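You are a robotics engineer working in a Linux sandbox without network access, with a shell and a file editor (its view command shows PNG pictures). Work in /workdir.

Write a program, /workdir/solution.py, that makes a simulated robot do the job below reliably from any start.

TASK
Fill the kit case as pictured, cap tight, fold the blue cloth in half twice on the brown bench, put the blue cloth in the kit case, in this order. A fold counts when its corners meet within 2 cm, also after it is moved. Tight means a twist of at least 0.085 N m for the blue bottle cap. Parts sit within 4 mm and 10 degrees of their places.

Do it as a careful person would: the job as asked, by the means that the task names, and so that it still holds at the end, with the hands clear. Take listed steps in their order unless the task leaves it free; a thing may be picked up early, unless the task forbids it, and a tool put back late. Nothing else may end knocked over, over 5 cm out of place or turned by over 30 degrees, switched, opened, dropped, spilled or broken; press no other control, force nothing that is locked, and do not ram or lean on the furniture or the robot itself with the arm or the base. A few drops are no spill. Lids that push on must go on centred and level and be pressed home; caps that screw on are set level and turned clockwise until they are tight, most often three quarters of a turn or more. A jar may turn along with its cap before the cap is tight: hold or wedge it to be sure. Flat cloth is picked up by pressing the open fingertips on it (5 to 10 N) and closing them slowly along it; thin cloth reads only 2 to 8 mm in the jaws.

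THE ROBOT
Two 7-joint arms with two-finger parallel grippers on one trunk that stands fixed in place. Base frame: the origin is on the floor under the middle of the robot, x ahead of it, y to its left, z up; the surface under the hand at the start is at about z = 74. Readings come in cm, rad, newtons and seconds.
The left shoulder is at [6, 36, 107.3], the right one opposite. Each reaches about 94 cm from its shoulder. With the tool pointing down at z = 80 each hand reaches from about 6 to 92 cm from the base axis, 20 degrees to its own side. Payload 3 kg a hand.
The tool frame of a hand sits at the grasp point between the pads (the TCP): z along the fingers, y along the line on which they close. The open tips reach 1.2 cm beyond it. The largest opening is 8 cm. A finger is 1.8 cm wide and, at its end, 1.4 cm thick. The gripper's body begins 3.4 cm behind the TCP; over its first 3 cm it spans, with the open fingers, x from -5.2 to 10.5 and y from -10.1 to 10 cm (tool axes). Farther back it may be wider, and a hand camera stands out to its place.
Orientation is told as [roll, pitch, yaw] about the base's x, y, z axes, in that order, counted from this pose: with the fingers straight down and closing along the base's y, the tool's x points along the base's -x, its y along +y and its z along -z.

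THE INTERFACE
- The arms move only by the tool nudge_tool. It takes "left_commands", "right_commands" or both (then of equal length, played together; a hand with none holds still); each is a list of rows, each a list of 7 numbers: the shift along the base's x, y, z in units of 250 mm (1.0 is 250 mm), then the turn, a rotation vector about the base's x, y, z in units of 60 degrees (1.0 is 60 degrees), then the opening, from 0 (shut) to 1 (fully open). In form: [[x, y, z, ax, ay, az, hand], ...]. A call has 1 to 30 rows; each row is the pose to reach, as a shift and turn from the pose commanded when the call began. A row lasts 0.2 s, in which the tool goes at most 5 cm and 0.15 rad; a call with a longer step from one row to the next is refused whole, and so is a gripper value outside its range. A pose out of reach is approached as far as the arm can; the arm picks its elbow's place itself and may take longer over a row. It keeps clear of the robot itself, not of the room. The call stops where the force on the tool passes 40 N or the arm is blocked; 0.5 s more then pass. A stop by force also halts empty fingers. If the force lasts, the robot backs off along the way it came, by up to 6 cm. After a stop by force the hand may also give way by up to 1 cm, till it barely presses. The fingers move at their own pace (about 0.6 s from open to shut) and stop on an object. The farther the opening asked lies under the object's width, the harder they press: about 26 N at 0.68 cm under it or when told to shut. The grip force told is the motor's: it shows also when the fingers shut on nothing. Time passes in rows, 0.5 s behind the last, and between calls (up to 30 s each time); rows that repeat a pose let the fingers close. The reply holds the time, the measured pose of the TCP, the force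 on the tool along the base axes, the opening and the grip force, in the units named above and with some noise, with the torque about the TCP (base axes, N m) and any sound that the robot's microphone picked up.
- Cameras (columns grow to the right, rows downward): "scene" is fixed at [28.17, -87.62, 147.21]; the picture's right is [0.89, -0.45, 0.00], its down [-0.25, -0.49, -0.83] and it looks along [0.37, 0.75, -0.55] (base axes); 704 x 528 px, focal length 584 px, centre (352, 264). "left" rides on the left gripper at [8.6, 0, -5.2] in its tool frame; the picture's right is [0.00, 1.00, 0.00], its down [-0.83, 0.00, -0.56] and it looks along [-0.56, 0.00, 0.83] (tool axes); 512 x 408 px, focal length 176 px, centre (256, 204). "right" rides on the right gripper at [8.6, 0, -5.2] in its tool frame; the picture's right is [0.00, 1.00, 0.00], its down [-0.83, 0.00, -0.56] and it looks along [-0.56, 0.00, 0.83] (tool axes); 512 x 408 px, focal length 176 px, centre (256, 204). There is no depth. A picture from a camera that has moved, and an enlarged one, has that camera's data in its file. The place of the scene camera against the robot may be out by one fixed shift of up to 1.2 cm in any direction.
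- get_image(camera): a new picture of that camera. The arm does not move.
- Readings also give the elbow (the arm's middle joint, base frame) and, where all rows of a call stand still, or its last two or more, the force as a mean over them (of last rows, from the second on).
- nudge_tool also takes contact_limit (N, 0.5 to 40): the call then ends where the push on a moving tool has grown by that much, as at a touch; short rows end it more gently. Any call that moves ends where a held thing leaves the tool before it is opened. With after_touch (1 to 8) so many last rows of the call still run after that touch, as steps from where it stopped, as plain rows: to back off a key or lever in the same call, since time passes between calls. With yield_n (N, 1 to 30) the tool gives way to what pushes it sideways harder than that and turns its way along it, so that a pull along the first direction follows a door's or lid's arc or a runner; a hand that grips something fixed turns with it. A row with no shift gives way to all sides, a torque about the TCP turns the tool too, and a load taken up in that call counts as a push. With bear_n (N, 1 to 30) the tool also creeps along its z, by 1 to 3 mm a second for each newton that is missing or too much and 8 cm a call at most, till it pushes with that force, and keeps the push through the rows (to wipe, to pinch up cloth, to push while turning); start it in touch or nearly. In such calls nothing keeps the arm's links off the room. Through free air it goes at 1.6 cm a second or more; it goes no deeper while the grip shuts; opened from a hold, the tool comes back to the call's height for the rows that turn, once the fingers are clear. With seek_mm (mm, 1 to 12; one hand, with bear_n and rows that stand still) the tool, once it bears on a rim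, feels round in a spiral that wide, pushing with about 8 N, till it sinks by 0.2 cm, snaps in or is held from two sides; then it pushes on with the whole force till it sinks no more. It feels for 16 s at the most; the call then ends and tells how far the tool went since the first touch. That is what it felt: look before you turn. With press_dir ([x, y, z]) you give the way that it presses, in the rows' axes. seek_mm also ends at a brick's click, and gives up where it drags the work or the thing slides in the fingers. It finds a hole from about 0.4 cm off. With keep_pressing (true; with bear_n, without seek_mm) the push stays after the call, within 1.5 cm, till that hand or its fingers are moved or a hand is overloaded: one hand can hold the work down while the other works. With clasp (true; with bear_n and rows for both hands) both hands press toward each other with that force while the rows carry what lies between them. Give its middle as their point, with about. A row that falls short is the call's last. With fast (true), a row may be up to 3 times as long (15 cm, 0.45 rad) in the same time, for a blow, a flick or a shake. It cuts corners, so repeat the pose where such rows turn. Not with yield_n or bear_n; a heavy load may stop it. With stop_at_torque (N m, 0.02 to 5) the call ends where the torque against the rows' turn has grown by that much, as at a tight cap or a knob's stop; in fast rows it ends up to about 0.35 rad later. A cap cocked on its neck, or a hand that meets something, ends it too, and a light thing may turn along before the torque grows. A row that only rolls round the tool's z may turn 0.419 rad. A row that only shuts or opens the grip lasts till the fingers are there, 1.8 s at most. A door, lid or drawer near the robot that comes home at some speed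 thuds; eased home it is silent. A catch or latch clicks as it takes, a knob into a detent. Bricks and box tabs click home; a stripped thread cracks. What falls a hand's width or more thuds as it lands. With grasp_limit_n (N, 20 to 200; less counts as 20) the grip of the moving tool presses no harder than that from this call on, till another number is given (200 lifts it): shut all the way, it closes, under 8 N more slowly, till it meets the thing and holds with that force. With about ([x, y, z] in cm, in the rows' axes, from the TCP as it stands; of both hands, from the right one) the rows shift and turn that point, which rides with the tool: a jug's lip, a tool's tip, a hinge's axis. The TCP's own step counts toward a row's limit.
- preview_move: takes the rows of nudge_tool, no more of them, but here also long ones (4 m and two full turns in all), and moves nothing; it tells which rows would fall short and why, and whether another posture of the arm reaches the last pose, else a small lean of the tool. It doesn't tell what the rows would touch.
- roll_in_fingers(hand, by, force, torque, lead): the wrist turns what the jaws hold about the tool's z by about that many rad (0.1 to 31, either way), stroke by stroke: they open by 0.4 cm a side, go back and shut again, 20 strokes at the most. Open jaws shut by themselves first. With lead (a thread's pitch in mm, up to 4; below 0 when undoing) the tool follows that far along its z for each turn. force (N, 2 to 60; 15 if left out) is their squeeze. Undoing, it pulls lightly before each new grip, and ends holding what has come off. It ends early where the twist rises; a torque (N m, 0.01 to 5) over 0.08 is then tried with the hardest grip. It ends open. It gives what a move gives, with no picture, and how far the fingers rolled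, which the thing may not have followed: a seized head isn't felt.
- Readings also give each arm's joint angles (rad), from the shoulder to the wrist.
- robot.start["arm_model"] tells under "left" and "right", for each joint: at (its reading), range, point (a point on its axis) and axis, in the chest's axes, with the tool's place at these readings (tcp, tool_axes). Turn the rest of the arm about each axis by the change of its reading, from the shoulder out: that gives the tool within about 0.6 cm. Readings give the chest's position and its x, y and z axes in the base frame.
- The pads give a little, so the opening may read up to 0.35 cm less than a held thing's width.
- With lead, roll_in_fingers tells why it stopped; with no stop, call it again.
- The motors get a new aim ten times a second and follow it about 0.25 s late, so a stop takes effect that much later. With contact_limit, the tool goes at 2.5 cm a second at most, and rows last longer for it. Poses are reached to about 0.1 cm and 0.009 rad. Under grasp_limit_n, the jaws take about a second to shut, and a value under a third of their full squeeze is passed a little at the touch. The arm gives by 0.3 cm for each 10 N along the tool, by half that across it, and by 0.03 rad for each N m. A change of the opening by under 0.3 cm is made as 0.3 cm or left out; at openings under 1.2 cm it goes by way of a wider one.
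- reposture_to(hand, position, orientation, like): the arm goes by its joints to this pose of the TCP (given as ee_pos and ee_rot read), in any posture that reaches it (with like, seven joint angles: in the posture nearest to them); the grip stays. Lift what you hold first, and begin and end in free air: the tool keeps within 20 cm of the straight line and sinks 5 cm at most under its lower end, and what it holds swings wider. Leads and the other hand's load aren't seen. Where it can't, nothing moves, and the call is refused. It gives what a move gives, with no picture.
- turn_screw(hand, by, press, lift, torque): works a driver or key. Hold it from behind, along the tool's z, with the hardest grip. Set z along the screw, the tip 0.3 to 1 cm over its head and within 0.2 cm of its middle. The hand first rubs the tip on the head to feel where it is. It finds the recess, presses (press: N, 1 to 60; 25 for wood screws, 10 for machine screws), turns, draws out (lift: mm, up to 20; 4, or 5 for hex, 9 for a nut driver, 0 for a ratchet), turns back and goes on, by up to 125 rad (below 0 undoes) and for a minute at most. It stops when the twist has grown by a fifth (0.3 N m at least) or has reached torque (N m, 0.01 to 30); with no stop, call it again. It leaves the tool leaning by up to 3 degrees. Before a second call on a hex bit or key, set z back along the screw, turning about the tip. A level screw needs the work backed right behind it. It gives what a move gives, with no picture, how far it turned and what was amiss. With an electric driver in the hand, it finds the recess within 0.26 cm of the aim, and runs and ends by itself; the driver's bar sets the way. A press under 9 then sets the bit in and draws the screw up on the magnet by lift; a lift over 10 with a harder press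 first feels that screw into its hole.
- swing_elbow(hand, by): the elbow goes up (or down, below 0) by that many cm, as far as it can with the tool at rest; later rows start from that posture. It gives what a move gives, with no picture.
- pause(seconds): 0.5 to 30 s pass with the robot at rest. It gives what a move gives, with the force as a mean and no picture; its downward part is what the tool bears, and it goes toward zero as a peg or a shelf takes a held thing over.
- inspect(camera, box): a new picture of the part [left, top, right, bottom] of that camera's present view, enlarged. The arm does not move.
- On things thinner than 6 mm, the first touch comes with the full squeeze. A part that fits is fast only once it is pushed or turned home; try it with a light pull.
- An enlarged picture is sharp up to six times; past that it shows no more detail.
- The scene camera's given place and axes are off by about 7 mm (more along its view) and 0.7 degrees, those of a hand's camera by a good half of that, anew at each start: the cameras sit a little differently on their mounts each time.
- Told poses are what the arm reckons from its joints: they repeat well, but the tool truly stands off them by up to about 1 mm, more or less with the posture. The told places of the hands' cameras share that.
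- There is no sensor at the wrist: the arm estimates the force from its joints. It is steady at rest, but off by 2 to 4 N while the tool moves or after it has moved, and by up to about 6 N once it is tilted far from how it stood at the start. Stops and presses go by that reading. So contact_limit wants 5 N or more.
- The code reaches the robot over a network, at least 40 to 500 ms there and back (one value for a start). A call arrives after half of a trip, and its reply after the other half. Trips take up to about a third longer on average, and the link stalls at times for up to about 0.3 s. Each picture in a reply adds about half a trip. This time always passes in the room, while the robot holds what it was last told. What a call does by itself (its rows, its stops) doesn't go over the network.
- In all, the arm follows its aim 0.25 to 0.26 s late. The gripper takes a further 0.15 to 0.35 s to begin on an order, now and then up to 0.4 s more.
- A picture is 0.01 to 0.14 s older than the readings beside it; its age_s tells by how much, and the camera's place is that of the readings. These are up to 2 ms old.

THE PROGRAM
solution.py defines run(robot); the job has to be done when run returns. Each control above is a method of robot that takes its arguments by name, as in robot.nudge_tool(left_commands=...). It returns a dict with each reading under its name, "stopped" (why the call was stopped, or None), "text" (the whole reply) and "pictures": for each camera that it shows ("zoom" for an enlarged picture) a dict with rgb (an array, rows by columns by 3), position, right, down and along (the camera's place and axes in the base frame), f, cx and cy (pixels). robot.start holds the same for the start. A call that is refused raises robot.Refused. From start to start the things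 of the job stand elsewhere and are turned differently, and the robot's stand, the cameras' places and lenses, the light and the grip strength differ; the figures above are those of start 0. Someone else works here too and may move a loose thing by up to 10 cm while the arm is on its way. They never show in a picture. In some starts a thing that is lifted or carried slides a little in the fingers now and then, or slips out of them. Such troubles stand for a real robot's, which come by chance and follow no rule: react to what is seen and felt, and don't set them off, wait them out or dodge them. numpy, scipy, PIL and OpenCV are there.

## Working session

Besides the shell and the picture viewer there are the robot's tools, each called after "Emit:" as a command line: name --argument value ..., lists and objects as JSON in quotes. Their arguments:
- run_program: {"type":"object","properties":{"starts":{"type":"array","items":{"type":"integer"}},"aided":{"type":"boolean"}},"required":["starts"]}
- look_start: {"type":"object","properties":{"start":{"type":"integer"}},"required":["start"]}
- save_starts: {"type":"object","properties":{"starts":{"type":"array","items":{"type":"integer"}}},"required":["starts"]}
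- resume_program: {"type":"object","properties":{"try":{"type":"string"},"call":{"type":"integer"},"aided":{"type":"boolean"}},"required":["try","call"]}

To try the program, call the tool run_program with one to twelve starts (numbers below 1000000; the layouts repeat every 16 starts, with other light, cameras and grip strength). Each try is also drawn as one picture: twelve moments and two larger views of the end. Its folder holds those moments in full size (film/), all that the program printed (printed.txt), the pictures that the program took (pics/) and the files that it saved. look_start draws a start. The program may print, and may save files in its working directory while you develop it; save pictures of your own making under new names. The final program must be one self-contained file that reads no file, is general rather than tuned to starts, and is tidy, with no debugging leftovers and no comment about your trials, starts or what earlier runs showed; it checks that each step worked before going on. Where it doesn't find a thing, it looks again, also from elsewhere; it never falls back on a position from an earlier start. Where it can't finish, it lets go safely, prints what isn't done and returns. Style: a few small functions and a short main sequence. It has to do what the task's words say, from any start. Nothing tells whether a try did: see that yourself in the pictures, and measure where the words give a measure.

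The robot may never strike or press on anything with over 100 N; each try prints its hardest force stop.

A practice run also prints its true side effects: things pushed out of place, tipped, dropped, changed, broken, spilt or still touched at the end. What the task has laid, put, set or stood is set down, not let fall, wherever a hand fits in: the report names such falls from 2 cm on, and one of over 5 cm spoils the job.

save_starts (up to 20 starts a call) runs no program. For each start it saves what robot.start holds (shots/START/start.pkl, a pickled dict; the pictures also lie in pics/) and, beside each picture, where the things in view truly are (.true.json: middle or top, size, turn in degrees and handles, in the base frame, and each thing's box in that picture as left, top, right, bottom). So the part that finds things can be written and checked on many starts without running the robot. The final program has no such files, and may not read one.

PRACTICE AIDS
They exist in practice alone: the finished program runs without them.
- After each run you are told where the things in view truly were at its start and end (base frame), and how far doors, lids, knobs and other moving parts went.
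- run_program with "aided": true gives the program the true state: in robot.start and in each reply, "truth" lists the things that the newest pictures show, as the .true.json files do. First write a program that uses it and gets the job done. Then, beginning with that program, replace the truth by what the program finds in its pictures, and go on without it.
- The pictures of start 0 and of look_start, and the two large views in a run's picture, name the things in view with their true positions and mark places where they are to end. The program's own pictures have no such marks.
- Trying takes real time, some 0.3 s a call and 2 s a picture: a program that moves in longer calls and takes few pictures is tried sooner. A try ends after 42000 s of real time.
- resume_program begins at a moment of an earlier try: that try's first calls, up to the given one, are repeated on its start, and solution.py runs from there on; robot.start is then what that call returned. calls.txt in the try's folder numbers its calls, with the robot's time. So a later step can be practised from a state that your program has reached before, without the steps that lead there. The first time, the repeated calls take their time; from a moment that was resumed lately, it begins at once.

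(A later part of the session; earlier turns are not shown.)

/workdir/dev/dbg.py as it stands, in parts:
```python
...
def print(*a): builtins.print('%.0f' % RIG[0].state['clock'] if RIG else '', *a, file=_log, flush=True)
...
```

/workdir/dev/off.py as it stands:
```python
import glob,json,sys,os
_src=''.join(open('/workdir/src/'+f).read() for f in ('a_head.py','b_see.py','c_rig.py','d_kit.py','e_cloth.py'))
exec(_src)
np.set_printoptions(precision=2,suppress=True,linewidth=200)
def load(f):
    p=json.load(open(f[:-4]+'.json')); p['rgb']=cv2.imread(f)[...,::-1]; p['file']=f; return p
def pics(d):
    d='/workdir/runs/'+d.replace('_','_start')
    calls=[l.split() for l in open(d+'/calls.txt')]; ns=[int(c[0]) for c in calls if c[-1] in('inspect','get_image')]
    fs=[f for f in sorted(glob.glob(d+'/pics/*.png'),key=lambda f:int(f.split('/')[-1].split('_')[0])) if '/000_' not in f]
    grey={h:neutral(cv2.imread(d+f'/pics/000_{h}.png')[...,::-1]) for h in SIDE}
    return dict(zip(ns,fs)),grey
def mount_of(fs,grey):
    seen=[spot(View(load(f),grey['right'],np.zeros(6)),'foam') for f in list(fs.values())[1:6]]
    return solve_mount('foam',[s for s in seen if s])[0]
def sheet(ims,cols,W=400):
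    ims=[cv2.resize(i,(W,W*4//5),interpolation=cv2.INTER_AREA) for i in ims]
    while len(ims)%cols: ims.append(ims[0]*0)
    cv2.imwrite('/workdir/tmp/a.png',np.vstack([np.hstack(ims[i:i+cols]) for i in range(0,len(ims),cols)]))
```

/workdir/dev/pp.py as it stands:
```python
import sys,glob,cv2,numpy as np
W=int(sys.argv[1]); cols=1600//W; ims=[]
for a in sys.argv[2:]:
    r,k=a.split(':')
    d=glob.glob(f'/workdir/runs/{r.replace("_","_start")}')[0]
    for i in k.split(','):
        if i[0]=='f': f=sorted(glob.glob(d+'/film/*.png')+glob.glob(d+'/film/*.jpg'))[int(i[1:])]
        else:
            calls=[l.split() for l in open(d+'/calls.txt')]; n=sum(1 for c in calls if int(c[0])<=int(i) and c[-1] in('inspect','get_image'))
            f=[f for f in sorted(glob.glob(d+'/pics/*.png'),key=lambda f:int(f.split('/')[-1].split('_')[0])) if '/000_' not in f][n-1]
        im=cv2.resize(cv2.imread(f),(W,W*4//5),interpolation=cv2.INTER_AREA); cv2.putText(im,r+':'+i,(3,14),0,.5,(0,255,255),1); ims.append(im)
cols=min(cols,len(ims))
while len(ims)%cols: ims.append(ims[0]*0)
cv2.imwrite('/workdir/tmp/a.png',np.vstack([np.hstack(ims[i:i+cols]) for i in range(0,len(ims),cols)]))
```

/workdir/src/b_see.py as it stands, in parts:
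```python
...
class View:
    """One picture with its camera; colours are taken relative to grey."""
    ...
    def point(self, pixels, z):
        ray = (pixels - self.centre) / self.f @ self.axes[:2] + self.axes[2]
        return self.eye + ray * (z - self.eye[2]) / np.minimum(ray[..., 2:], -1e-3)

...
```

```bash
cd /workdir && cat runs/102*/log.txt; python3 - <<'EOF'
import cv2,glob,numpy as np
fs=sorted(glob.glob('/workdir/runs/102*/pics/*.png'),key=lambda f:int(f.split('/')[-1].split('_')[0]))[-8:]
ims=[cv2.resize(cv2.imread(f),(400,320),interpolation=cv2.INTER_AREA) for f in fs]
cv2.imwrite('/workdir/tmp/a.png',np.vstack([np.hstack(ims[:4]),np.hstack(ims[4:])]))
EOF
```

```text
 {}
653 z 75.5 [-1.9, -0.4, 1.1]
657  [39.54 13.74 75.51] [-0.8, -0.8, 4.9]
661  [39.23 21.39 75.53] [-1.2, -2.7, 2.4]
664  [38.95 28.98 75.52] [-1.5, -2.3, 3.1]
668  [38.64 36.61 75.52] [-1.1, -2.8, 4.0]
672  [38.41 44.23 75.52] [-2.2, -2.6, 3.8]
675  [38.16 51.88 75.53] [-0.7, -2.2, 2.3]
678 slid [37.6 60.8 72.9] [0.2 0.1 0.1] [0.5 0.7 0.4] [0.4 1.3 1.4] SP 1.5 8.0
678 STOP #18 stopped in row 15 (left hand): the arm was blocked; the commanded pose is now the measured one
682 around [37.6 60.8 72.9] [0.2 0.1 0.1] [0.5 0.7 0.4] [0.4 1.3 1.4] SP 1.5 8.0
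685 gripped [37.6 60.8 72.9] [0.2 0.1 0.1] [0.5 0.7 0.4] [0.4 1.3 1.4] SP 1.5 0.0
685 STOP #22 stopped in row 3 (left hand): the arm was blocked; the commanded pose is now the measured one
687 hang [37.6 60.8 72.9] [0.2 0.1 0.1] [0.5 0.7 0.4] [0.4 1.3 1.4] SP 1.5 0.0
694   #26 left hand out of reach, approached as far as the arm can: row 30 (row 30: joint 5 at its end (1 is at the shoulder); short by 0.6 cm and 0.0 rad)
700   #27 left hand out of reach, approached as far as the arm can: row 1 (row 1: joint 5 at its end (1 is at the shoulder); short by 1.4 cm and 0.017 rad)
701 out of reach
701 laid [37.6 60.8 72.9] [0.2 0.1 0.1] [0.5 0.7 0.4] [0.4 1.3 1.4] SP 1.5 0.0
708 free [37.6 60.8 72.9] [0.2 0.1 0.1] [0.5 0.7 0.4] [0.4 1.3 1.4] SP 1.5 7.97
```

View /workdir/tmp/a.png

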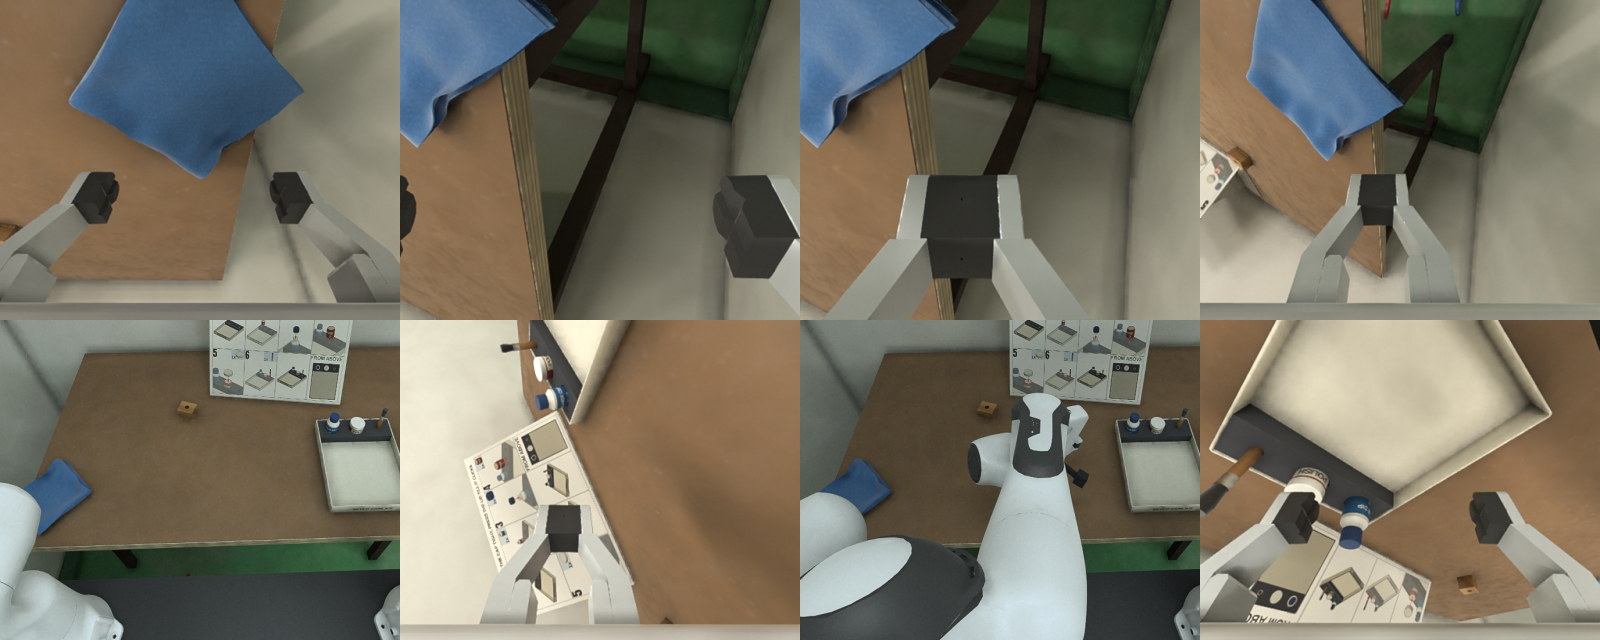

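```bash
cd /workdir && python3 - <<'EOF'
exec(open('/workdir/dev/off.py').read())
fs=sorted(glob.glob('/workdir/runs/102*/pics/*.png'),key=lambda f:int(f.split('/')[-1].split('_')[0]))[-8:]
for i,pts in ((0,[(265,150),(355,300)]),(1,[(730-400,125)]),(3,[(1487-1200,152)])):
    p=load(fs[i]); v=View(p,np.ones(3)*100,np.zeros(6)); s=p['rgb'].shape[1]/400
    print(p['position'],p['right'],[v.point(np.array(q)*s,0.) for q in pts])
sheet([cv2.imread(f'/workdir/shots/{s}/pics/000_scene.png') for s in range(16)],4)
EOF
```

```text
[29.43, 51.84, 89.27] [-0.0019, 1.0, -0.0044] [array([123.05,  96.96,   0.  ]), array([557.6 , 369.49,   0.  ])]
[28.96, 67.63, 87.85] [0.0074, 0.9303, -0.3667] [array([106.69,  81.95,  -0.  ])]
[28.92, 66.11, 87.7] [0.008, 0.8961, -0.4436] [array([102.52,  85.5 ,   0.  ])]
```

View /workdir/tmp/a.png

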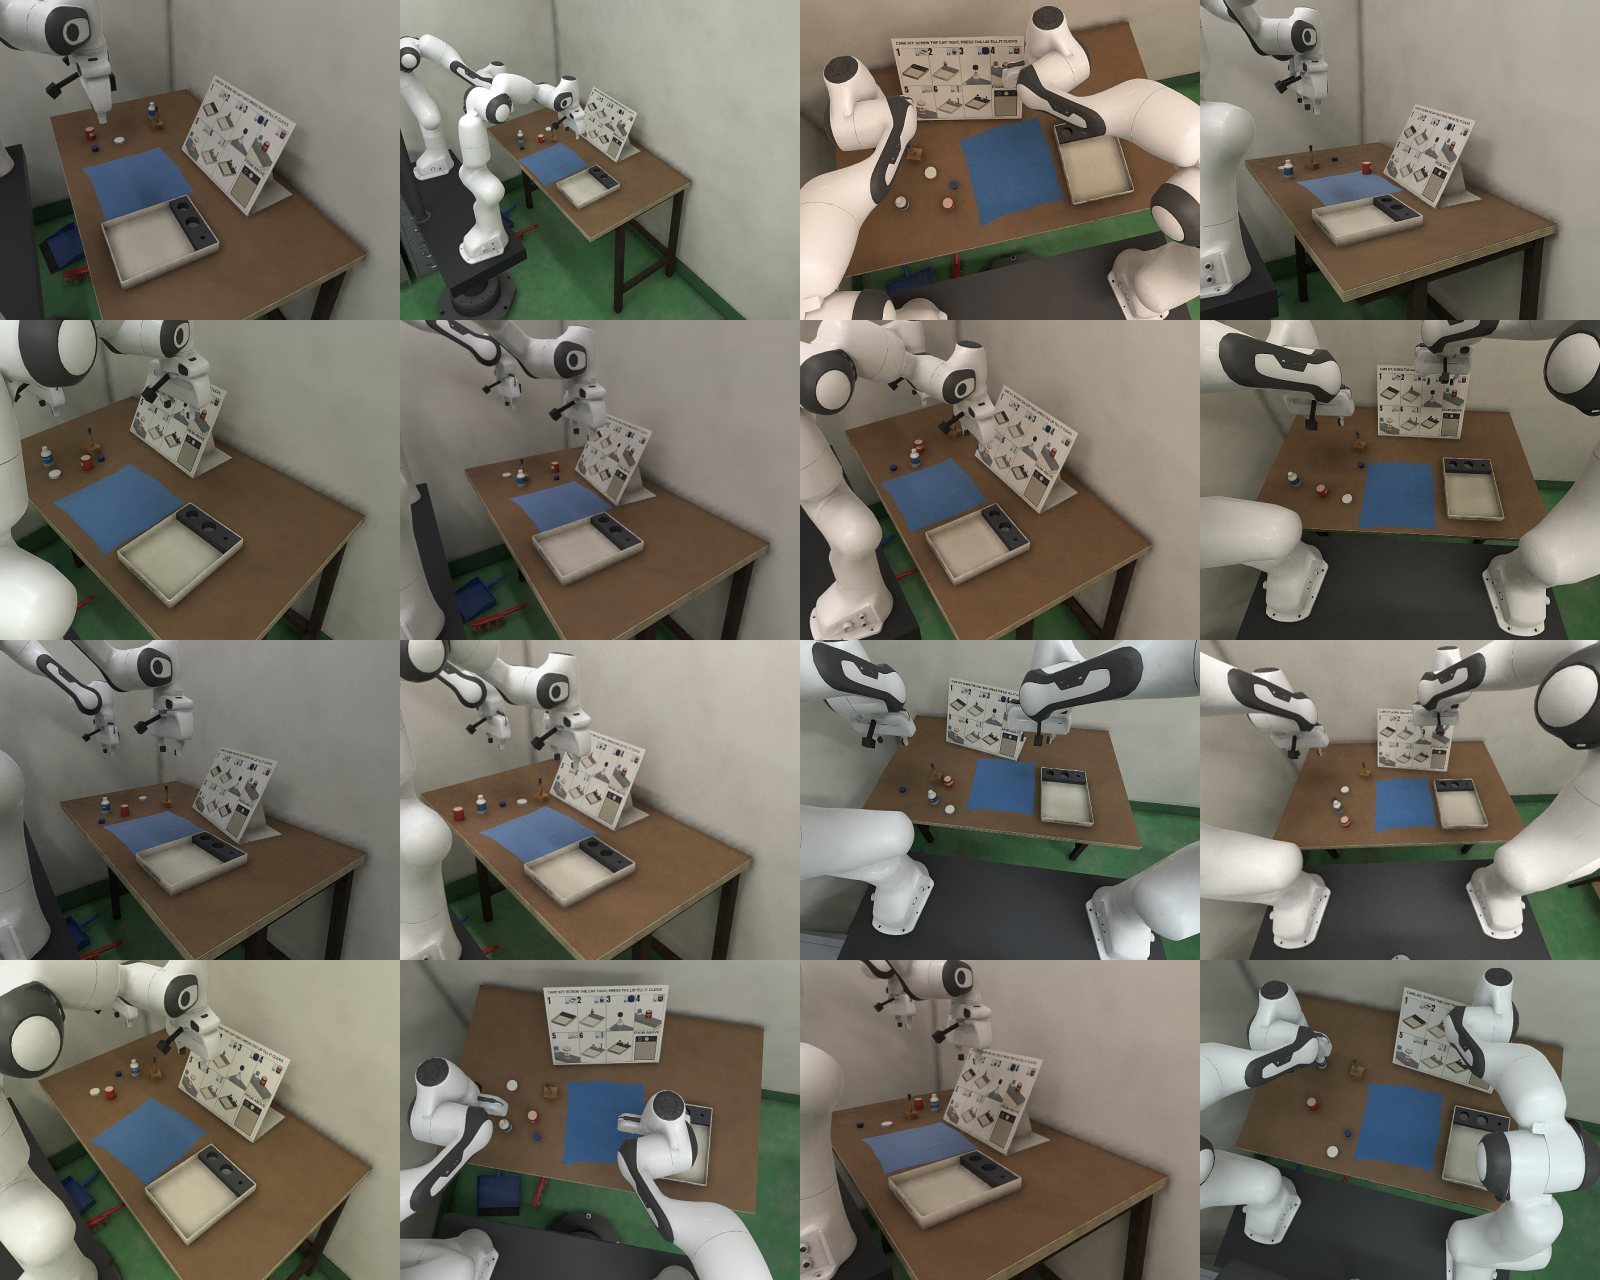

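```bash
cd /workdir && sed -n '/def fold2/,$p' dev/f2.py | cut -c1-200; for r in $(ls runs | cut -c1-3 | uniq | head -32); do d=$(ls -d runs/${r}_* | head -1); echo -n "$r:$(grep -c bear_n $d/solution.py) "; done; echo; for d in $(grep -l 'def carry(O=8' runs/0[0-3]*/solution.py | head -12); do d=$(dirname $d); echo $d; cat $d/printed.txt $d/log.txt 2>/dev/null | tail -6 | cut -c1-150; done | head -60
```

```text
def fold2(s=7, O=8, F=8):
    h = 'right'
    c = C(); v = c[0]+c[3]-c[1]-c[2]; v /= np.linalg.norm(v); u = np.array([v[1], -v[0]]); y = ang(u)
    a = c.mean(0)+s*u
    print('f1err', (c[0]-c[3]).round(1), (c[1]-c[2]).round(1))
    g.move({'left': [(P((E+15, 50), 100), facing(0), 8)], h: [(P(a-10*v, 88), facing(y), O)]})
    z = press({h: a}, {h: facing(y)}, O, F*.032, top=76.3, z=75.3)[h]
    g.move({h: [(P(a, z), None, O)]+[(P(a, z), None, O*(1-k/14)) for k in range(1, 15)]}, hold=2); Z(h)
    print('shut w%.2f F%.0f' % (g.state[h+'_width'], g.force(h)[2]), 'drawn', ((C()-c)@v).round(1))
    L = 15.15-O/2
    g.move({h: [(P(a, 78.3), None, 0), (P(a, 75.3+L+3), None, 0)]}, step=2)
    lay(h, np.array([c.mean(0)[0]+7.5, case[1]+32])+X*(s-7.5), L); S('fold2')
def carry(O=8, F=8, gap=.5):
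    h = 'right'
    k = C('corners'); o = np.argsort(k[:, 1]); v = k[o[2:]].mean(0)-k[o[:2]].mean(0); v /= np.linalg.norm(v); y = ang(v)-90
    a = k[o[:2]].mean(0)+v*(O/2-gap)
    z = press({h: a}, {h: facing(y)}, O, F*.032, top=76.5, z=75.35)[h]
    g.move({h: [(P(a, z), None, O)]+[(P(a+v*O/2*k/14, z), None, O*(1-k/14)) for k in range(1, 15)]}, hold=3); Z(h)
    print('shut w%.2f F%.0f' % (g.state[h+'_width'], g.force(h)[2]))
    a = a+v*O/2
    L = np.linalg.norm(k[o[2:]].mean(0)-a)
    g.move({h: [(P(a, 78.3), None, 0), (P(a, 75.3+L+6), None, 0)]}, step=2)
    R = lambda t: Rot.from_euler('x', t, degrees=True)*facing(0)
    end = case-(3, 0)+Y*(7.5-L-.3); H = 3.4
    g.move({h: [(P(end+Y*y, 75.3+z), R(t), 0) for y, z, t in [(L+2.5, L+5, 0), (L+1, L+1.5, 0), (3, H+1, 20), (0, H, 30)]]}, step=1.5)
    g.move({h: [(P(end-3*Y, 75.3+H), None, 6)]}, rows=2, hold=2)
    g.move({h: [(P(end-4*Y, 84), None, 6), (P(case, 88), R(0), 8)]}, step=2)
    g.call('get_image', camera=h); S('carry')
002:0 003:2 004:2 005:0 006:0 007:0 008:0 009:0 010:2 011:0 012:0 013:0 014:0 015:0 016:0 017:0 018:1 019:1 020:1 021:1 022:1 023:1 024:1 025:1 026:1 027:1 028:1 029:4 030:2 031:2 032:3 033:1 
runs/020_start0
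fold1 36.9,23.3,0.1 36.6,-6.0,0.1 37.1,-7.1,0.1 37.8,23.2,0.1 top 75.8 0.52 spread 30.4
f1err [-0.9  0.1] [-0.5  1.1]
shut w0.19 F4 drawn [-2.4  1.9  0.9 -0.4]
fold2 x  0.3  1.4 -0.9 -1.0  y  0.3 -7.7  6.8  0.6  z0.7 top 4.4 0.26 SP 14.7
shut w0.53 F8
carry x -2.2  3.8  2.4 -3.8  y -5.7  5.0  7.0 -6.2  z4.3 top 4.5 0.27 SP 15.1
runs/020_start112
fold1 37.0,22.5,0.1 37.6,-7.0,0.2 37.4,-7.3,0.1 37.9,23.0,0.1 top 75.8 0.51 spread 30.3
f1err [-0.9 -0.5] [0.2 0.3]
shut w0.53 F9 drawn [-3.   3.1  2.2 -1.9]
fold2 x -0.7  0.7  0.9 -1.0  y -1.9  0.6  1.6 -0.3  z0.1 top 3.3 0.28 SP 3.8
shut w0.74 F7
carry x -0.4  1.0  0.7 -1.5  y -1.5  1.2  1.5 -1.2  z0.1 top 3.6 0.25 SP 3.5
runs/020_start128
fold1 38.2,23.0,0.2 38.0,-6.8,0.2 37.5,-6.8,0.1 39.4,23.4,0.1 top 75.8 0.51 spread 30.3
f1err [-1.2 -0.4] [0.5 0. ]
shut w0.17 F5 drawn [-1.2  1.2  0.2 -0.3]
fold2 x -6.6  6.8  4.6 -4.8  y -1.9 -0.9  4.2 -1.2  z1.6 top 4.7 0.31 SP 13.5
shut w0.20 F5
carry x  0.5  5.8  0.5 -7.0  y  2.1  3.4  2.1 -7.7  z2.7 top 4.8 0.24 SP 17.0
runs/020_start144
fold1 36.6,22.8,0.1 37.1,-6.7,0.2 37.3,-7.1,0.1 37.8,23.1,0.1 top 75.9 0.53 spread 30.2
f1err [-1.2 -0.3] [-0.2  0.4]
shut w0.18 F11 drawn [-1.   1.7  0.4 -0.2]
fold2 x -6.3  4.1  8.5 -6.4  y -0.8 -4.1  4.6  0.1  z0.9 top 3.7 0.31 SP 15.8
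shut w0.55 F7
carry x -7.8  8.0  6.4 -6.8  y -2.7  4.7  3.5 -5.4  z2.5 top 4.6 0.27 SP 18.1
runs/020_start16
fold1 38.6,23.4,0.2 37.7,-6.1,0.2 37.4,-7.2,0.1 38.0,23.0,0.1 top 75.5 0.54 spread 30.6
f1err [0.6 0.4] [0.3 1.1]
shut w0.20 F7 drawn [-2.7  2.1  0.8 -0.7]
fold2 x  0.6  1.5 -1.8 -0.4  y  0.2 -8.3  7.2  0.8  z1.4 top 4.4 0.27 SP 15.8
shut w0.88 F7
carry x -0.4  2.1  0.1 -1.9  y -5.8  5.7  6.1 -6.1  z0.4 top 4.3 0.33 SP 12.5
runs/020_start160
fold1 37.2,22.6,0.1 37.7,-6.8,0.2 37.2,-7.3,0.1 37.7,22.9,0.1 top 75.8 0.52 spread 30.2
f1err [-0.5 -0.3] [0.5 0.5]
shut w0.23 F7 drawn [-2.5  2.6  1.9 -1. ]
fold2 x -0.2  0.9  0.5 -1.2  y -1.3  0.6  1.4 -0.8  z0.5 top 2.8 0.28 SP 2.9
shut w0.45 F9
carry x  0.5  1.2 -0.2 -1.7  y -0.7  1.1  0.8 -1.3  z0.5 top 4.9 0.21 SP 3.8
runs/020_start176
fold1 36.8,22.2,0.2 38.2,-7.4,0.1 37.2,-7.2,0.1 37.8,23.0,0.1 top 75.9 0.52 spread 30.4
f1err [-1.  -0.8] [ 1.  -0.2]
shut w0.28 F11 drawn [-1.8  3.3  2.6 -2. ]
fold2 x -0.3  0.2  0.6 -0.4  y -1.5  0.1  0.8  0.6  z0.1 top 2.8 0.26 SP 2.5
shut w0.48 F5
carry x -0.1 -0.1  0.9 -0.8  y -0.3  0.2  0.2 -0.1  z0.1 top 3.8 0.25 SP 1.7
runs/020_start32
fold1 36.5,22.6,0.2 37.4,-7.2,0.1 37.1,-7.2,0.1 37.7,23.1,0.1 top 75.9 0.52 spread 30.3
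f1err [-1.2 -0.5] [0.3 0. ]
shut w0.23 F4 drawn [-3.8  4.1  3.5 -1.6]
fold2 x -0.0 -0.9  2.3 -1.3  y -1.3 -1.1  2.6 -0.1  z0.3 top 3.2 0.28 SP 4.9
shut w0.46 F7
carry x -0.2 -0.8  2.4 -1.5  y -1.1 -0.8  2.4 -0.5  z0.2 top 4.5 0.24 SP 4.9
runs/020_start48
fold1 36.7,22.5,0.1 37.5,-7.1,0.2 37.3,-7.3,0.1 37.8,23.0,0.1 top 75.9 0.52 spread 30.3
f1err [-1.1 -0.5] [0.2 0.2]
shut w0.26 F8 drawn [-3.7  4.   3.5 -2. ]
```

```bash
cd /workdir && for s in 0 10 12 7 3 4; do echo $s $(grep shut runs/092_start$s/log.txt | awk '{print $3,$5}'); done; for s in 21 22 28; do echo $s $(grep shut runs/097_start$s/log.txt | awk '{print $3,$5}'); done; cat dev/h8.py; for d in runs/093* runs/094* runs/095* runs/096*; do echo $d; cat $d/log.txt | cut -c1-120; done | head -40
```

```text
0 #44 0.22 #51 0.24 #76 0.36 #97 0.36
10 #48 0.22 #56 0.19 #80 1.1 #86 0.94 #108 0.46
12 #45 0.23 #52 0.0 #61 0.23 #86 0.97 #92 0.32 #112 0.4
7 #52 0.22 #59 0.2 #86 0.95 #92 0.24 #116 0.65
3 #51 0.22 #58 0.19 #84 0.34 #109 0.41
4 #47 0.22 #54 0.22 #79 0.44 #99 0.44
21 #45 0.23 #53 0.0 #61 0.23 #86 0.36 #106 0.42
22 #45 0.26 #52 0.22 #77 0.42 #97 0.26
28 #45 0.22 #52 0.22 #77 0.48 #97 0.35

def run(robot):
    rig = Rig(robot); bench = Bench(rig); rig.aim['left'] = (*rig.pose('left'), 0); p, R = rig.pose('left')
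    more, side = [(1.3, 0), (0, -1.3)][RUN % 2]
    v = unit(at(R.apply(Y), 0)); u = np.cross(v, Z); span = 5 + more; rotation = facing(bearing(u))
    rig.go('left', *tips(p - 2.5 * v, 1, R, 5), rows=3, hold=2)
    pin = pinch(rig, 'left', p - 5 * v + side * u, v, R, span, 0.12); rig.look('left', p, 6)
    radius = 10.7 - more
    def swing(centre, *stages):
        rig.move({"left": [tips(centre - radius * way(angle)[0] * v, 0.45 + radius * way(angle)[1], pitch(v, lean) * rotation) for angle, lean in stages]}, step=1.5)
    hinge = p + 11 * v + side * u
    swing(hinge, (15, -10), (30, -25), (50, -35), (70, -35), (90, -30)); rig.look('left', p, 12); print(rig.width('left'), OC()[1] - OC()[2])
    swing(hinge, (110, -20), (130, -10), (150, 0), (165, 5), (176, 10))
    end = rig.aim["left"][0]
    rig.go("left", end + 2 * v + 0.2 * Z, rotation, 4, rows=4, hold=2)
    rig.move({"left": [tips(end + out * v, height, rotation, 4) for out, height in ((4 + more, 1.2), (4 + more, 4), (0, 11))]}, step=1.2); rig.look('left'); S2('end')
runs/093_start0
 {'way': -90}
202 fold2 x  0.0 -0.2  0.0  y  0.4  0.8  0.4  z 0.0 0.5 0.6 top 3.1 [16.6 15.7] SP 1.0
215 h 0.37 [0.5, 1.6, 6.3] 
216 w 0.36
216 pinched [0.8 0.6 0.7] [-1.7 -1.6 -1.5] [1.1 0.8 1.3] SP 2.2
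228 hang [2.8 2.6 2.7] [-8.2 -8.1 -8. ] [20.7 20.4 20.9] SP 22.5
235 laid [-9.  -9.1 -9. ] [1.3 1.3 1.5] [1.5 1.1 1.6] SP 9.3
240 free [ -9.6  -9.6 -10.1] [2.1 3.  2.9] [0.4 0.  0.2] SP 10.5
runs/094_start0
 {'way': -45, 'span': 6.5}
202 fold2 x  0.0 -0.2  0.0  y  0.4  0.8  0.4  z 0.0 0.5 0.6 top 3.1 [16.4 15.9] SP 1.0
216 h 0.30 [-0.7, 2.2, 4.9] 
218 w 0.43
218 pinched [ 0.3  0.4 -0.6] [0.3 0.5 1.1] [0.  0.7 2.5] SP 2.8
229 hang [ 0.3  0.4 -0.4] [0.2 0.4 0.4] [0.  0.7 3. ] SP 3.1
236 laid [ 0.3  0.2 -1. ] [0.2 0.5 1.4] [0.  0.6 2.2] SP 2.8
242 free [-0.2 -0.5 -1.1] [0.7 1.3 1.5] [-0.2  0.1 -0.1] SP 1.9
runs/095_start0
 {}
202 fold2 x  0.0 -0.2  0.0  y  0.4  0.8  0.4  z 0.0 0.5 0.6 top 3.1 [16.5 15.8] SP 1.0
218  [1.3, 0.5, 3.8]
218 slid [ 0.79  1.34 -2.01] [-0.1 -0.3  0. ] [0.5 0.9 0.5] [0.9 1.6 2. ] SP 2.1
218   #14 right hand out of reach, approached as far as the arm can: row 6 (row 6: the arm would meet the robot's body; 
220 out of reach [-2.1, 2.2, 3.3] w 7.01
220 pinched [ 0.99  1.3  -0.89] [-0.1 -0.3  0. ] [0.5 0.8 0.5] [1.  1.7 2. ] SP 2.1
232 hang [-12.33   5.48 -22.29] [-0.4 12.3 12.4] [ 1.5 -3.5 -3.9] [ 0.  21.7 21.6] SP 25.7
238 laid [-1.93 -4.7  -2.34] [-0.5  2.2  2.2] [1.7 6.7 6.3] [0.  1.7 1.7] SP 7.3
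244 free [ -3.17   0.14 -15.03] [-0.4  1.7  1.6] [1.7 7.1 6.6] [0.  0.2 0.3] SP 7.3
runs/096_start0
200 right hand would fall short: row 2, 3, 4, 5, 6, 7, 8, 9, 10 (row 2: the arm would meet the robot's body; short by 0.
200 right 0 0b 0b 0b 0b 0b | 0b 0b 0b 0b 0b | 20b 20b 20b 20b 20b |
206 right 40 0b 0b 0b 0b 0b | 20b 20b 20b 20b 20b | 35 40b 40b 40b 40b |
211 right 65 0b 0b 0b 0b 0b | 35 35 40 40b 40b | 40 40b 45 45 45 |
223 left 0 0b 0b 0b | 0b 0b 0b | 20b 20b 20b |
227 left -40 0b 0b 0b | 20b 20b 20b | 40b 40b 35 |
231 left -65 0b 0b 0b | 40 35 35 | 45 40b 40b |
```

```bash
cd /workdir && python3 dev/pp.py 400 092_0:77,98 092_10:87,109 092_12:93,113 092_7:93,117 092_4:80,100 097_21:87 097_22:78
```

```text
(no output)
```

View /workdir/tmp/a.png

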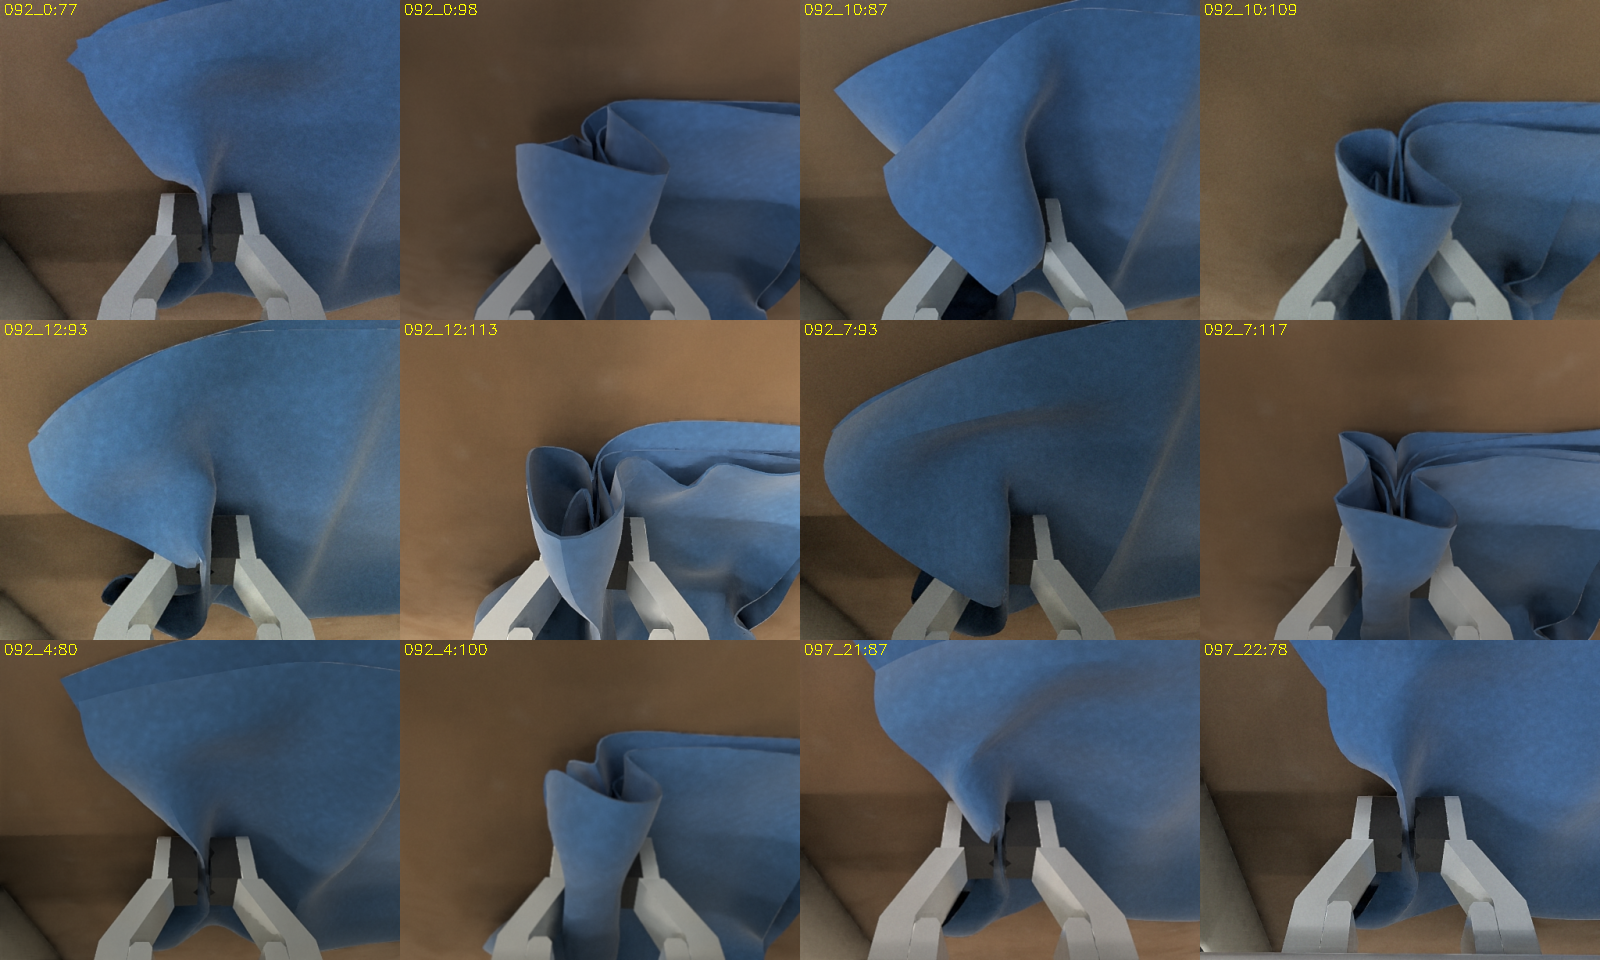

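```bash
cd /workdir && for d in $(grep -l -E 'def straddle' runs/0[0-3]*/solution.py); do d=$(dirname $d); cat $d/printed.txt $d/log.txt 2>/dev/null | grep -B1 -A2 -E '^pinch w' | sed "s|^|${d#runs/} |" | cut -c1-130; done | head -40; echo; for d in $(grep -l -E "corner" runs/0[0-3]*/printed.txt runs/0[0-3]*/log.txt 2>/dev/null); do echo $d; tail -5 $d | cut -c1-120; done | head -30
```

```text
023_start0 fold2 x -5.7  5.6  6.2 -6.2  y -0.7 -3.7  5.5 -1.2  z3.5 top 5.1 0.29 SP 14.5
023_start0 pinch w0.31 x -4.1  6.3  3.7 -6.0  y  1.2 -3.7  2.6 -0.1  z2.6 top 4.6 0.27 SP 12.8
023_start0 tidy        x  4.9 -0.4 -0.8 -3.7  y -12.0 -0.5 10.1  2.4  z1.8 top 4.5 0.28 SP 22.9
023_start0 pinch w0.82 x  2.4  0.3 -0.7 -2.2  y -11.5  0.0  9.2  2.2  z1.0 top 5.0 0.22 SP 20.9
023_start0 case        x 10.2 -3.8 -2.2 -4.4  y -9.4  0.5  4.8  4.3  z2.1 top 6.2 0.25 SP 20.1
023_start16 fold2 x -1.2 -0.7  3.6 -1.5  y -0.9  0.9  1.2 -1.0  z0.1 top 4.3 0.28 SP 5.6
023_start16 pinch w0.39 x  0.1 -0.4  0.8 -0.4  y -0.2  0.9 -0.9  0.3  z1.7 top 4.3 0.22 SP 2.2
023_start16 tidy        x -0.5  0.5  1.8 -1.7  y -0.9  1.4  0.3 -0.7  z0.7 top 3.9 0.23 SP 3.6
023_start16 pinch w0.69 x  0.2 -0.4  0.8 -0.7  y -0.6  0.8 -0.9  0.6  z0.7 top 4.6 0.19 SP 2.2
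023_start16 case        x -0.1 -0.1  1.3 -1.1  y -1.1  1.1  0.0  0.0  z1.0 top 4.6 0.2 SP 2.5
023_start32 fold2 x -0.6  0.5  0.5 -0.4  y -1.5  1.9  0.2 -0.7  z0.2 top 3.6 0.27 SP 3.6
023_start32 pinch w0.30 x -0.3  0.2  0.6 -0.6  y -0.7  0.8  0.0 -0.1  z2.9 top 4.2 0.21 SP 3.1
023_start32 tidy        x -0.0  0.2  0.3 -0.4  y -1.4  1.3  0.3 -0.1  z1.0 top 3.8 0.22 SP 3.0
023_start32 pinch w0.65 x  0.4  0.2  0.5 -1.0  y -1.0  1.3  0.1 -0.3  z1.5 top 4.3 0.18 SP 2.6
023_start32 case        x  0.3  0.3  0.5 -1.0  y -1.5  1.4  0.2  0.1  z1.1 top 4.4 0.2 SP 2.9
023_start48 fold2 x -0.9  0.6  0.9 -0.6  y -1.7  0.7  1.5 -0.6  z0.2 top 3.5 0.28 SP 3.7
023_start48 pinch w0.35 x  0.8  0.1 -0.3 -0.7  y -0.8 -0.1  0.4  0.6  z0.9 top 3.9 0.24 SP 2.2
023_start48 tidy        x  1.3  0.1 -0.5 -0.9  y -2.2  0.7  0.6  0.8  z0.0 top 3.8 0.21 SP 3.7
023_start48 pinch w0.50 x  2.2 -0.3 -0.5 -1.3  y -1.7  0.6  1.0  0.2  z0.5 top 4.3 0.19 SP 4.0
023_start48 case        x  1.7  0.6 -0.7 -1.5  y -3.1  1.2  0.9  0.8  z0.2 top 4.9 0.21 SP 5.0
023_start64 fold2 x  1.9  0.5  0.0 -2.5  y  0.3  1.3 -0.3 -1.4  z0.0 top 4.0 0.25 SP 4.6
023_start64 pinch w0.43 x  0.5  0.4  0.1 -0.9  y -0.4  1.2  0.2 -1.1  z2.4 top 4.3 0.19 SP 2.9
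023_start64 tidy        x  1.1  0.3  0.3 -1.6  y -0.2  1.1  0.1 -0.9  z1.3 top 3.9 0.22 SP 2.8
023_start64 pinch w0.43 x  0.6  0.1 -0.1 -0.8  y -1.0  1.5  0.0 -0.6  z2.8 top 4.8 0.18 SP 3.1
023_start64 case        x  1.0 -0.3  0.6 -1.2  y -0.5  0.7  0.0 -0.3  z1.6 top 4.5 0.21 SP 2.3
023_start80 fold2 x  1.4 -0.1  0.0 -1.4  y -1.1  1.9  0.1 -0.9  z0.2 top 3.0 0.28 SP 3.4
023_start80 pinch w0.47 x  1.1 -0.7 -0.1 -0.3  y -1.0  0.8  0.1  0.2  z0.9 top 4.0 0.22 SP 2.7
023_start80 tidy        x  1.1 -0.4 -0.2 -0.5  y -1.4  1.1 -0.1  0.4  z0.4 top 3.5 0.23 SP 2.9
023_start80 pinch w0.55 x  0.7  0.7 -0.2 -1.1  y -1.1  1.2 -0.2  0.0  z1.4 top 4.7 0.19 SP 2.4
023_start80 case        x  1.2 -0.1 -0.3 -0.8  y -1.1  1.1 -0.4  0.2  z0.5 top 4.5 0.2 SP 2.6

runs/003_start0/printed.txt
{'name': 'blue cloth', 'centre': [51.7, 6.4, 74.0], 'corners': [[35.4, 21.4, 74.1], [36.8, -8.7, 74.1], [67.0, -8.0, 74.
open 26.5 l [64.49, 19.71, 75.75] F[-0.3, -0.7, -0.1] w3.0 g0.0 | r [65.49, -5.55, 75.74] F[0.1, 0.9, 1.5] w3.0 g0.1  ['
up 29.2 l [64.56, 19.61, 94.98] F[1.3, -0.2, -0.6] w3.0 g0.0 | r [65.49, -5.47, 94.94] F[1.2, 0.4, 0.0] w3.0 g0.1  ['sto
{'name': 'blue cloth', 'centre': [51.7, 6.4, 74.0], 'corners': [[35.4, 21.4, 74.1], [36.8, -8.7, 74.1], [67.0, -8.0, 74.
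48.91836428642273
runs/004_start0/printed.txt
bear 77.8 l [63.67, 6.74, 75.35] F[-1.6, 0.7, 7.3] w4.99 g0.1  
shut 82.5 l [63.63, 6.71, 75.36] F[-0.3, -1.1, 5.3] w0.19 g18.8  
lift 84.6 l [63.61, 6.86, 79.67] F[-0.3, 0.2, -0.7] w0.19 g18.2  
{'name': 'blue cloth', 'centre': [54.5, 7.9, 74.2], 'corners': [[39.6, 23.7, 74.1], [39.8, -6.4, 74.1], [69.7, -4.4, 74.
196.63418817520142
runs/005_start0/printed.txt
[[35.8, 21.5, 74.1], [37.6, -8.7, 74.1], [39.3, -4.8, 74.2], [38.0, 17.9, 74.2]]
open 22.8 l [36.9, 17.82, 76.02] F[0.5, -1.2, -0.3] w5.02 g0.2 | r [37.81, -4.75, 76.06] F[0.3, 0.4, 0.1] w5.02 g0.2  
up 25.8 l [36.82, 18.31, 94.93] F[0.4, -0.6, -0.3] w5.02 g0.1 | r [37.82, -5.35, 95.04] F[0.7, 0.7, 0.1] w5.02 g0.1  
{'name': 'blue cloth', 'centre': [39.7, 6.4, 74.4], 'corners': [[33.1, 20.2, 74.6], [33.9, -7.9, 74.4], [46.6, -8.2, 74.
63.62467384338379
runs/005_start4/printed.txt
[[33.9, 18.0, 74.1], [34.1, -12.2, 74.1], [36.3, -8.3, 74.2], [35.8, 14.0, 74.2]]
open 20.6 l [34.62, 13.97, 76.06] F[-0.6, 1.2, -0.7] w5.0 g0.1 | r [34.8, -8.41, 76.08] F[0.1, 0.6, -0.3] w5.0 g0.0  
up 23.4 l [34.68, 14.61, 95.02] F[0.1, 1.4, -3.3] w5.0 g0.1 | r [34.69, -9.02, 94.96] F[-0.7, 0.8, -2.3] w5.0 g0.0  
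{'name': 'blue cloth', 'centre': [36.9, 2.5, 74.4], 'corners': [[30.9, 16.4, 75.0], [30.7, -11.7, 74.3], [43.2, -12.2, 7
57.64109539985657
runs/006_start0/printed.txt
[[37.8, 22.7, 74.1], [37.1, -7.6, 74.1], [40.9, -8.5, 75.1], [62.4, 10.2, 74.1]]
open 19.2 l [37.25, 19.61, 76.53] F[1.4, -0.6, -0.2] w6.98 g0.0 | r [38.35, -6.81, 76.13] F[0.9, 0.6, 0.8] w6.96 g0.1  
up 21.7 l [37.28, 19.63, 90.01] F[0.6, 0.5, -1.0] w6.98 g0.1 | r [38.42, -6.6, 90.06] F[1.6, 0.5, 0.0] w6.96 g0.1  
{'name': 'blue cloth', 'centre': [47.5, 5.6, 74.4], 'corners': [[37.2, -7.6, 74.1], [51.1, -8.5, 75.5], [55.1, 19.2, 75.
42.866933822631836
```

```bash
cd /workdir && for d in $(grep -l -E 'def carry2' runs/0[0-4]*/solution.py); do d=$(dirname $d); if grep -qE "corner|vertex|'M'" $d/log.txt $d/printed.txt 2>/dev/null; then echo "${d#runs/} $(cat $d/printed.txt $d/log.txt 2>/dev/null | grep -E "corner|vertex|'M'|grip|case|flip|fold2" | cut -c1-100 | sed 's/  */ /g' | tr '\n' '|')"; fi; done | head -24
```

```text
026_start0 variant ((4.5, 3.5), ('corner', 3))|fold2 x 2.0 0.4 -0.5 y -0.9 -0.3 -1.1 z 0.0 0.4 1.4 top 3.0 0.27 SP 2.9| grip x 2.0 0.9 -0.5 y -0.8 -0.8 -1.9 z 0.0 1.0 1.8 top 2.6 0.25 SP 3.3|case x 1.6 -2.2 -1.4 y -0.1 -4.9 -6.5 z 0.5 0.4 1.2 top 4.2 0.28 SP 7.1|
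026_start112 variant ((5, 6), ('vertex', 3))|fold2 x 1.9 -0.2 -0.2 y -1.2 -0.8 -1.3 z 0.0 0.3 0.8 top 2.9 0.27 SP 2.2| grip x 1.6 -0.4 -0.3 y -0.4 -0.3 -1.1 z 0.2 0.2 1.0 top 3.7 0.21 SP 2.2|case x 6.8 4.8 5.2 y 2.4 2.4 2.6 z 0.0 0.1 0.2 top 6.3 0.21 SP 7.2|
026_start128 variant ((5, 6), ('M', 3))|fold2 x 1.8 -0.4 -0.5 y -1.0 -0.6 -1.4 z 0.0 0.4 0.9 top 3.0 0.27 SP 2.5| grip x 1.3 0.5 1.4 y 0.4 -0.4 -1.1 z 0.0 1.7 1.2 top 4.0 0.22 SP 2.1|case x 2.2 2.9 6.1 y 2.0 1.5 1.5 z 0.1 0.1 0.1 top 4.1 0.21 SP 6.3|
026_start16 variant ((4.5, 3.5), ('vertex', 3))|fold2 x 1.6 0.1 -0.5 y -0.8 -0.1 -0.9 z 0.0 0.4 1.3 top 3.4 0.26 SP 2.5| grip x 1.6 0.1 -0.5 y -0.8 -0.1 -0.9 z 0.0 0.4 1.3 top 3.4 0.26 SP 2.5|case x 1.6 0.1 -0.4 y -0.8 -0.2 -0.9 z 0.0 0.4 1.2 top 3.4 0.26 SP 2.3|
026_start32 variant ((4.5, 3.5), ('M', 3))|fold2 x 1.6 0.0 -0.3 y -0.9 -0.4 -1.7 z 0.0 0.3 1.3 top 2.8 0.28 SP 2.4| grip x 1.6 1.3 1.6 y -0.1 -0.2 -1.5 z 0.0 0.3 0.9 top 4.6 0.22 SP 2.4|case x 1.5 2.8 5.7 y -0.9 -1.3 -3.1 z 0.0 0.0 0.2 top 4.3 0.2 SP 6.5|
026_start96 variant ((5, 6), ('corner', 3))|fold2 x 1.8 0.0 -0.3 y -1.0 -0.7 -1.4 z 0.0 0.4 0.8 top 3.1 0.28 SP 2.3| grip x 0.3 0.2 -0.4 y 0.4 -1.1 -0.6 z 0.1 1.0 2.0 top 3.3 0.21 SP 2.3|case x 0.8 1.4 1.7 y 0.7 0.1 -0.1 z -0.4 1.2 1.9 top 4.4 0.21 SP 2.6|
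```

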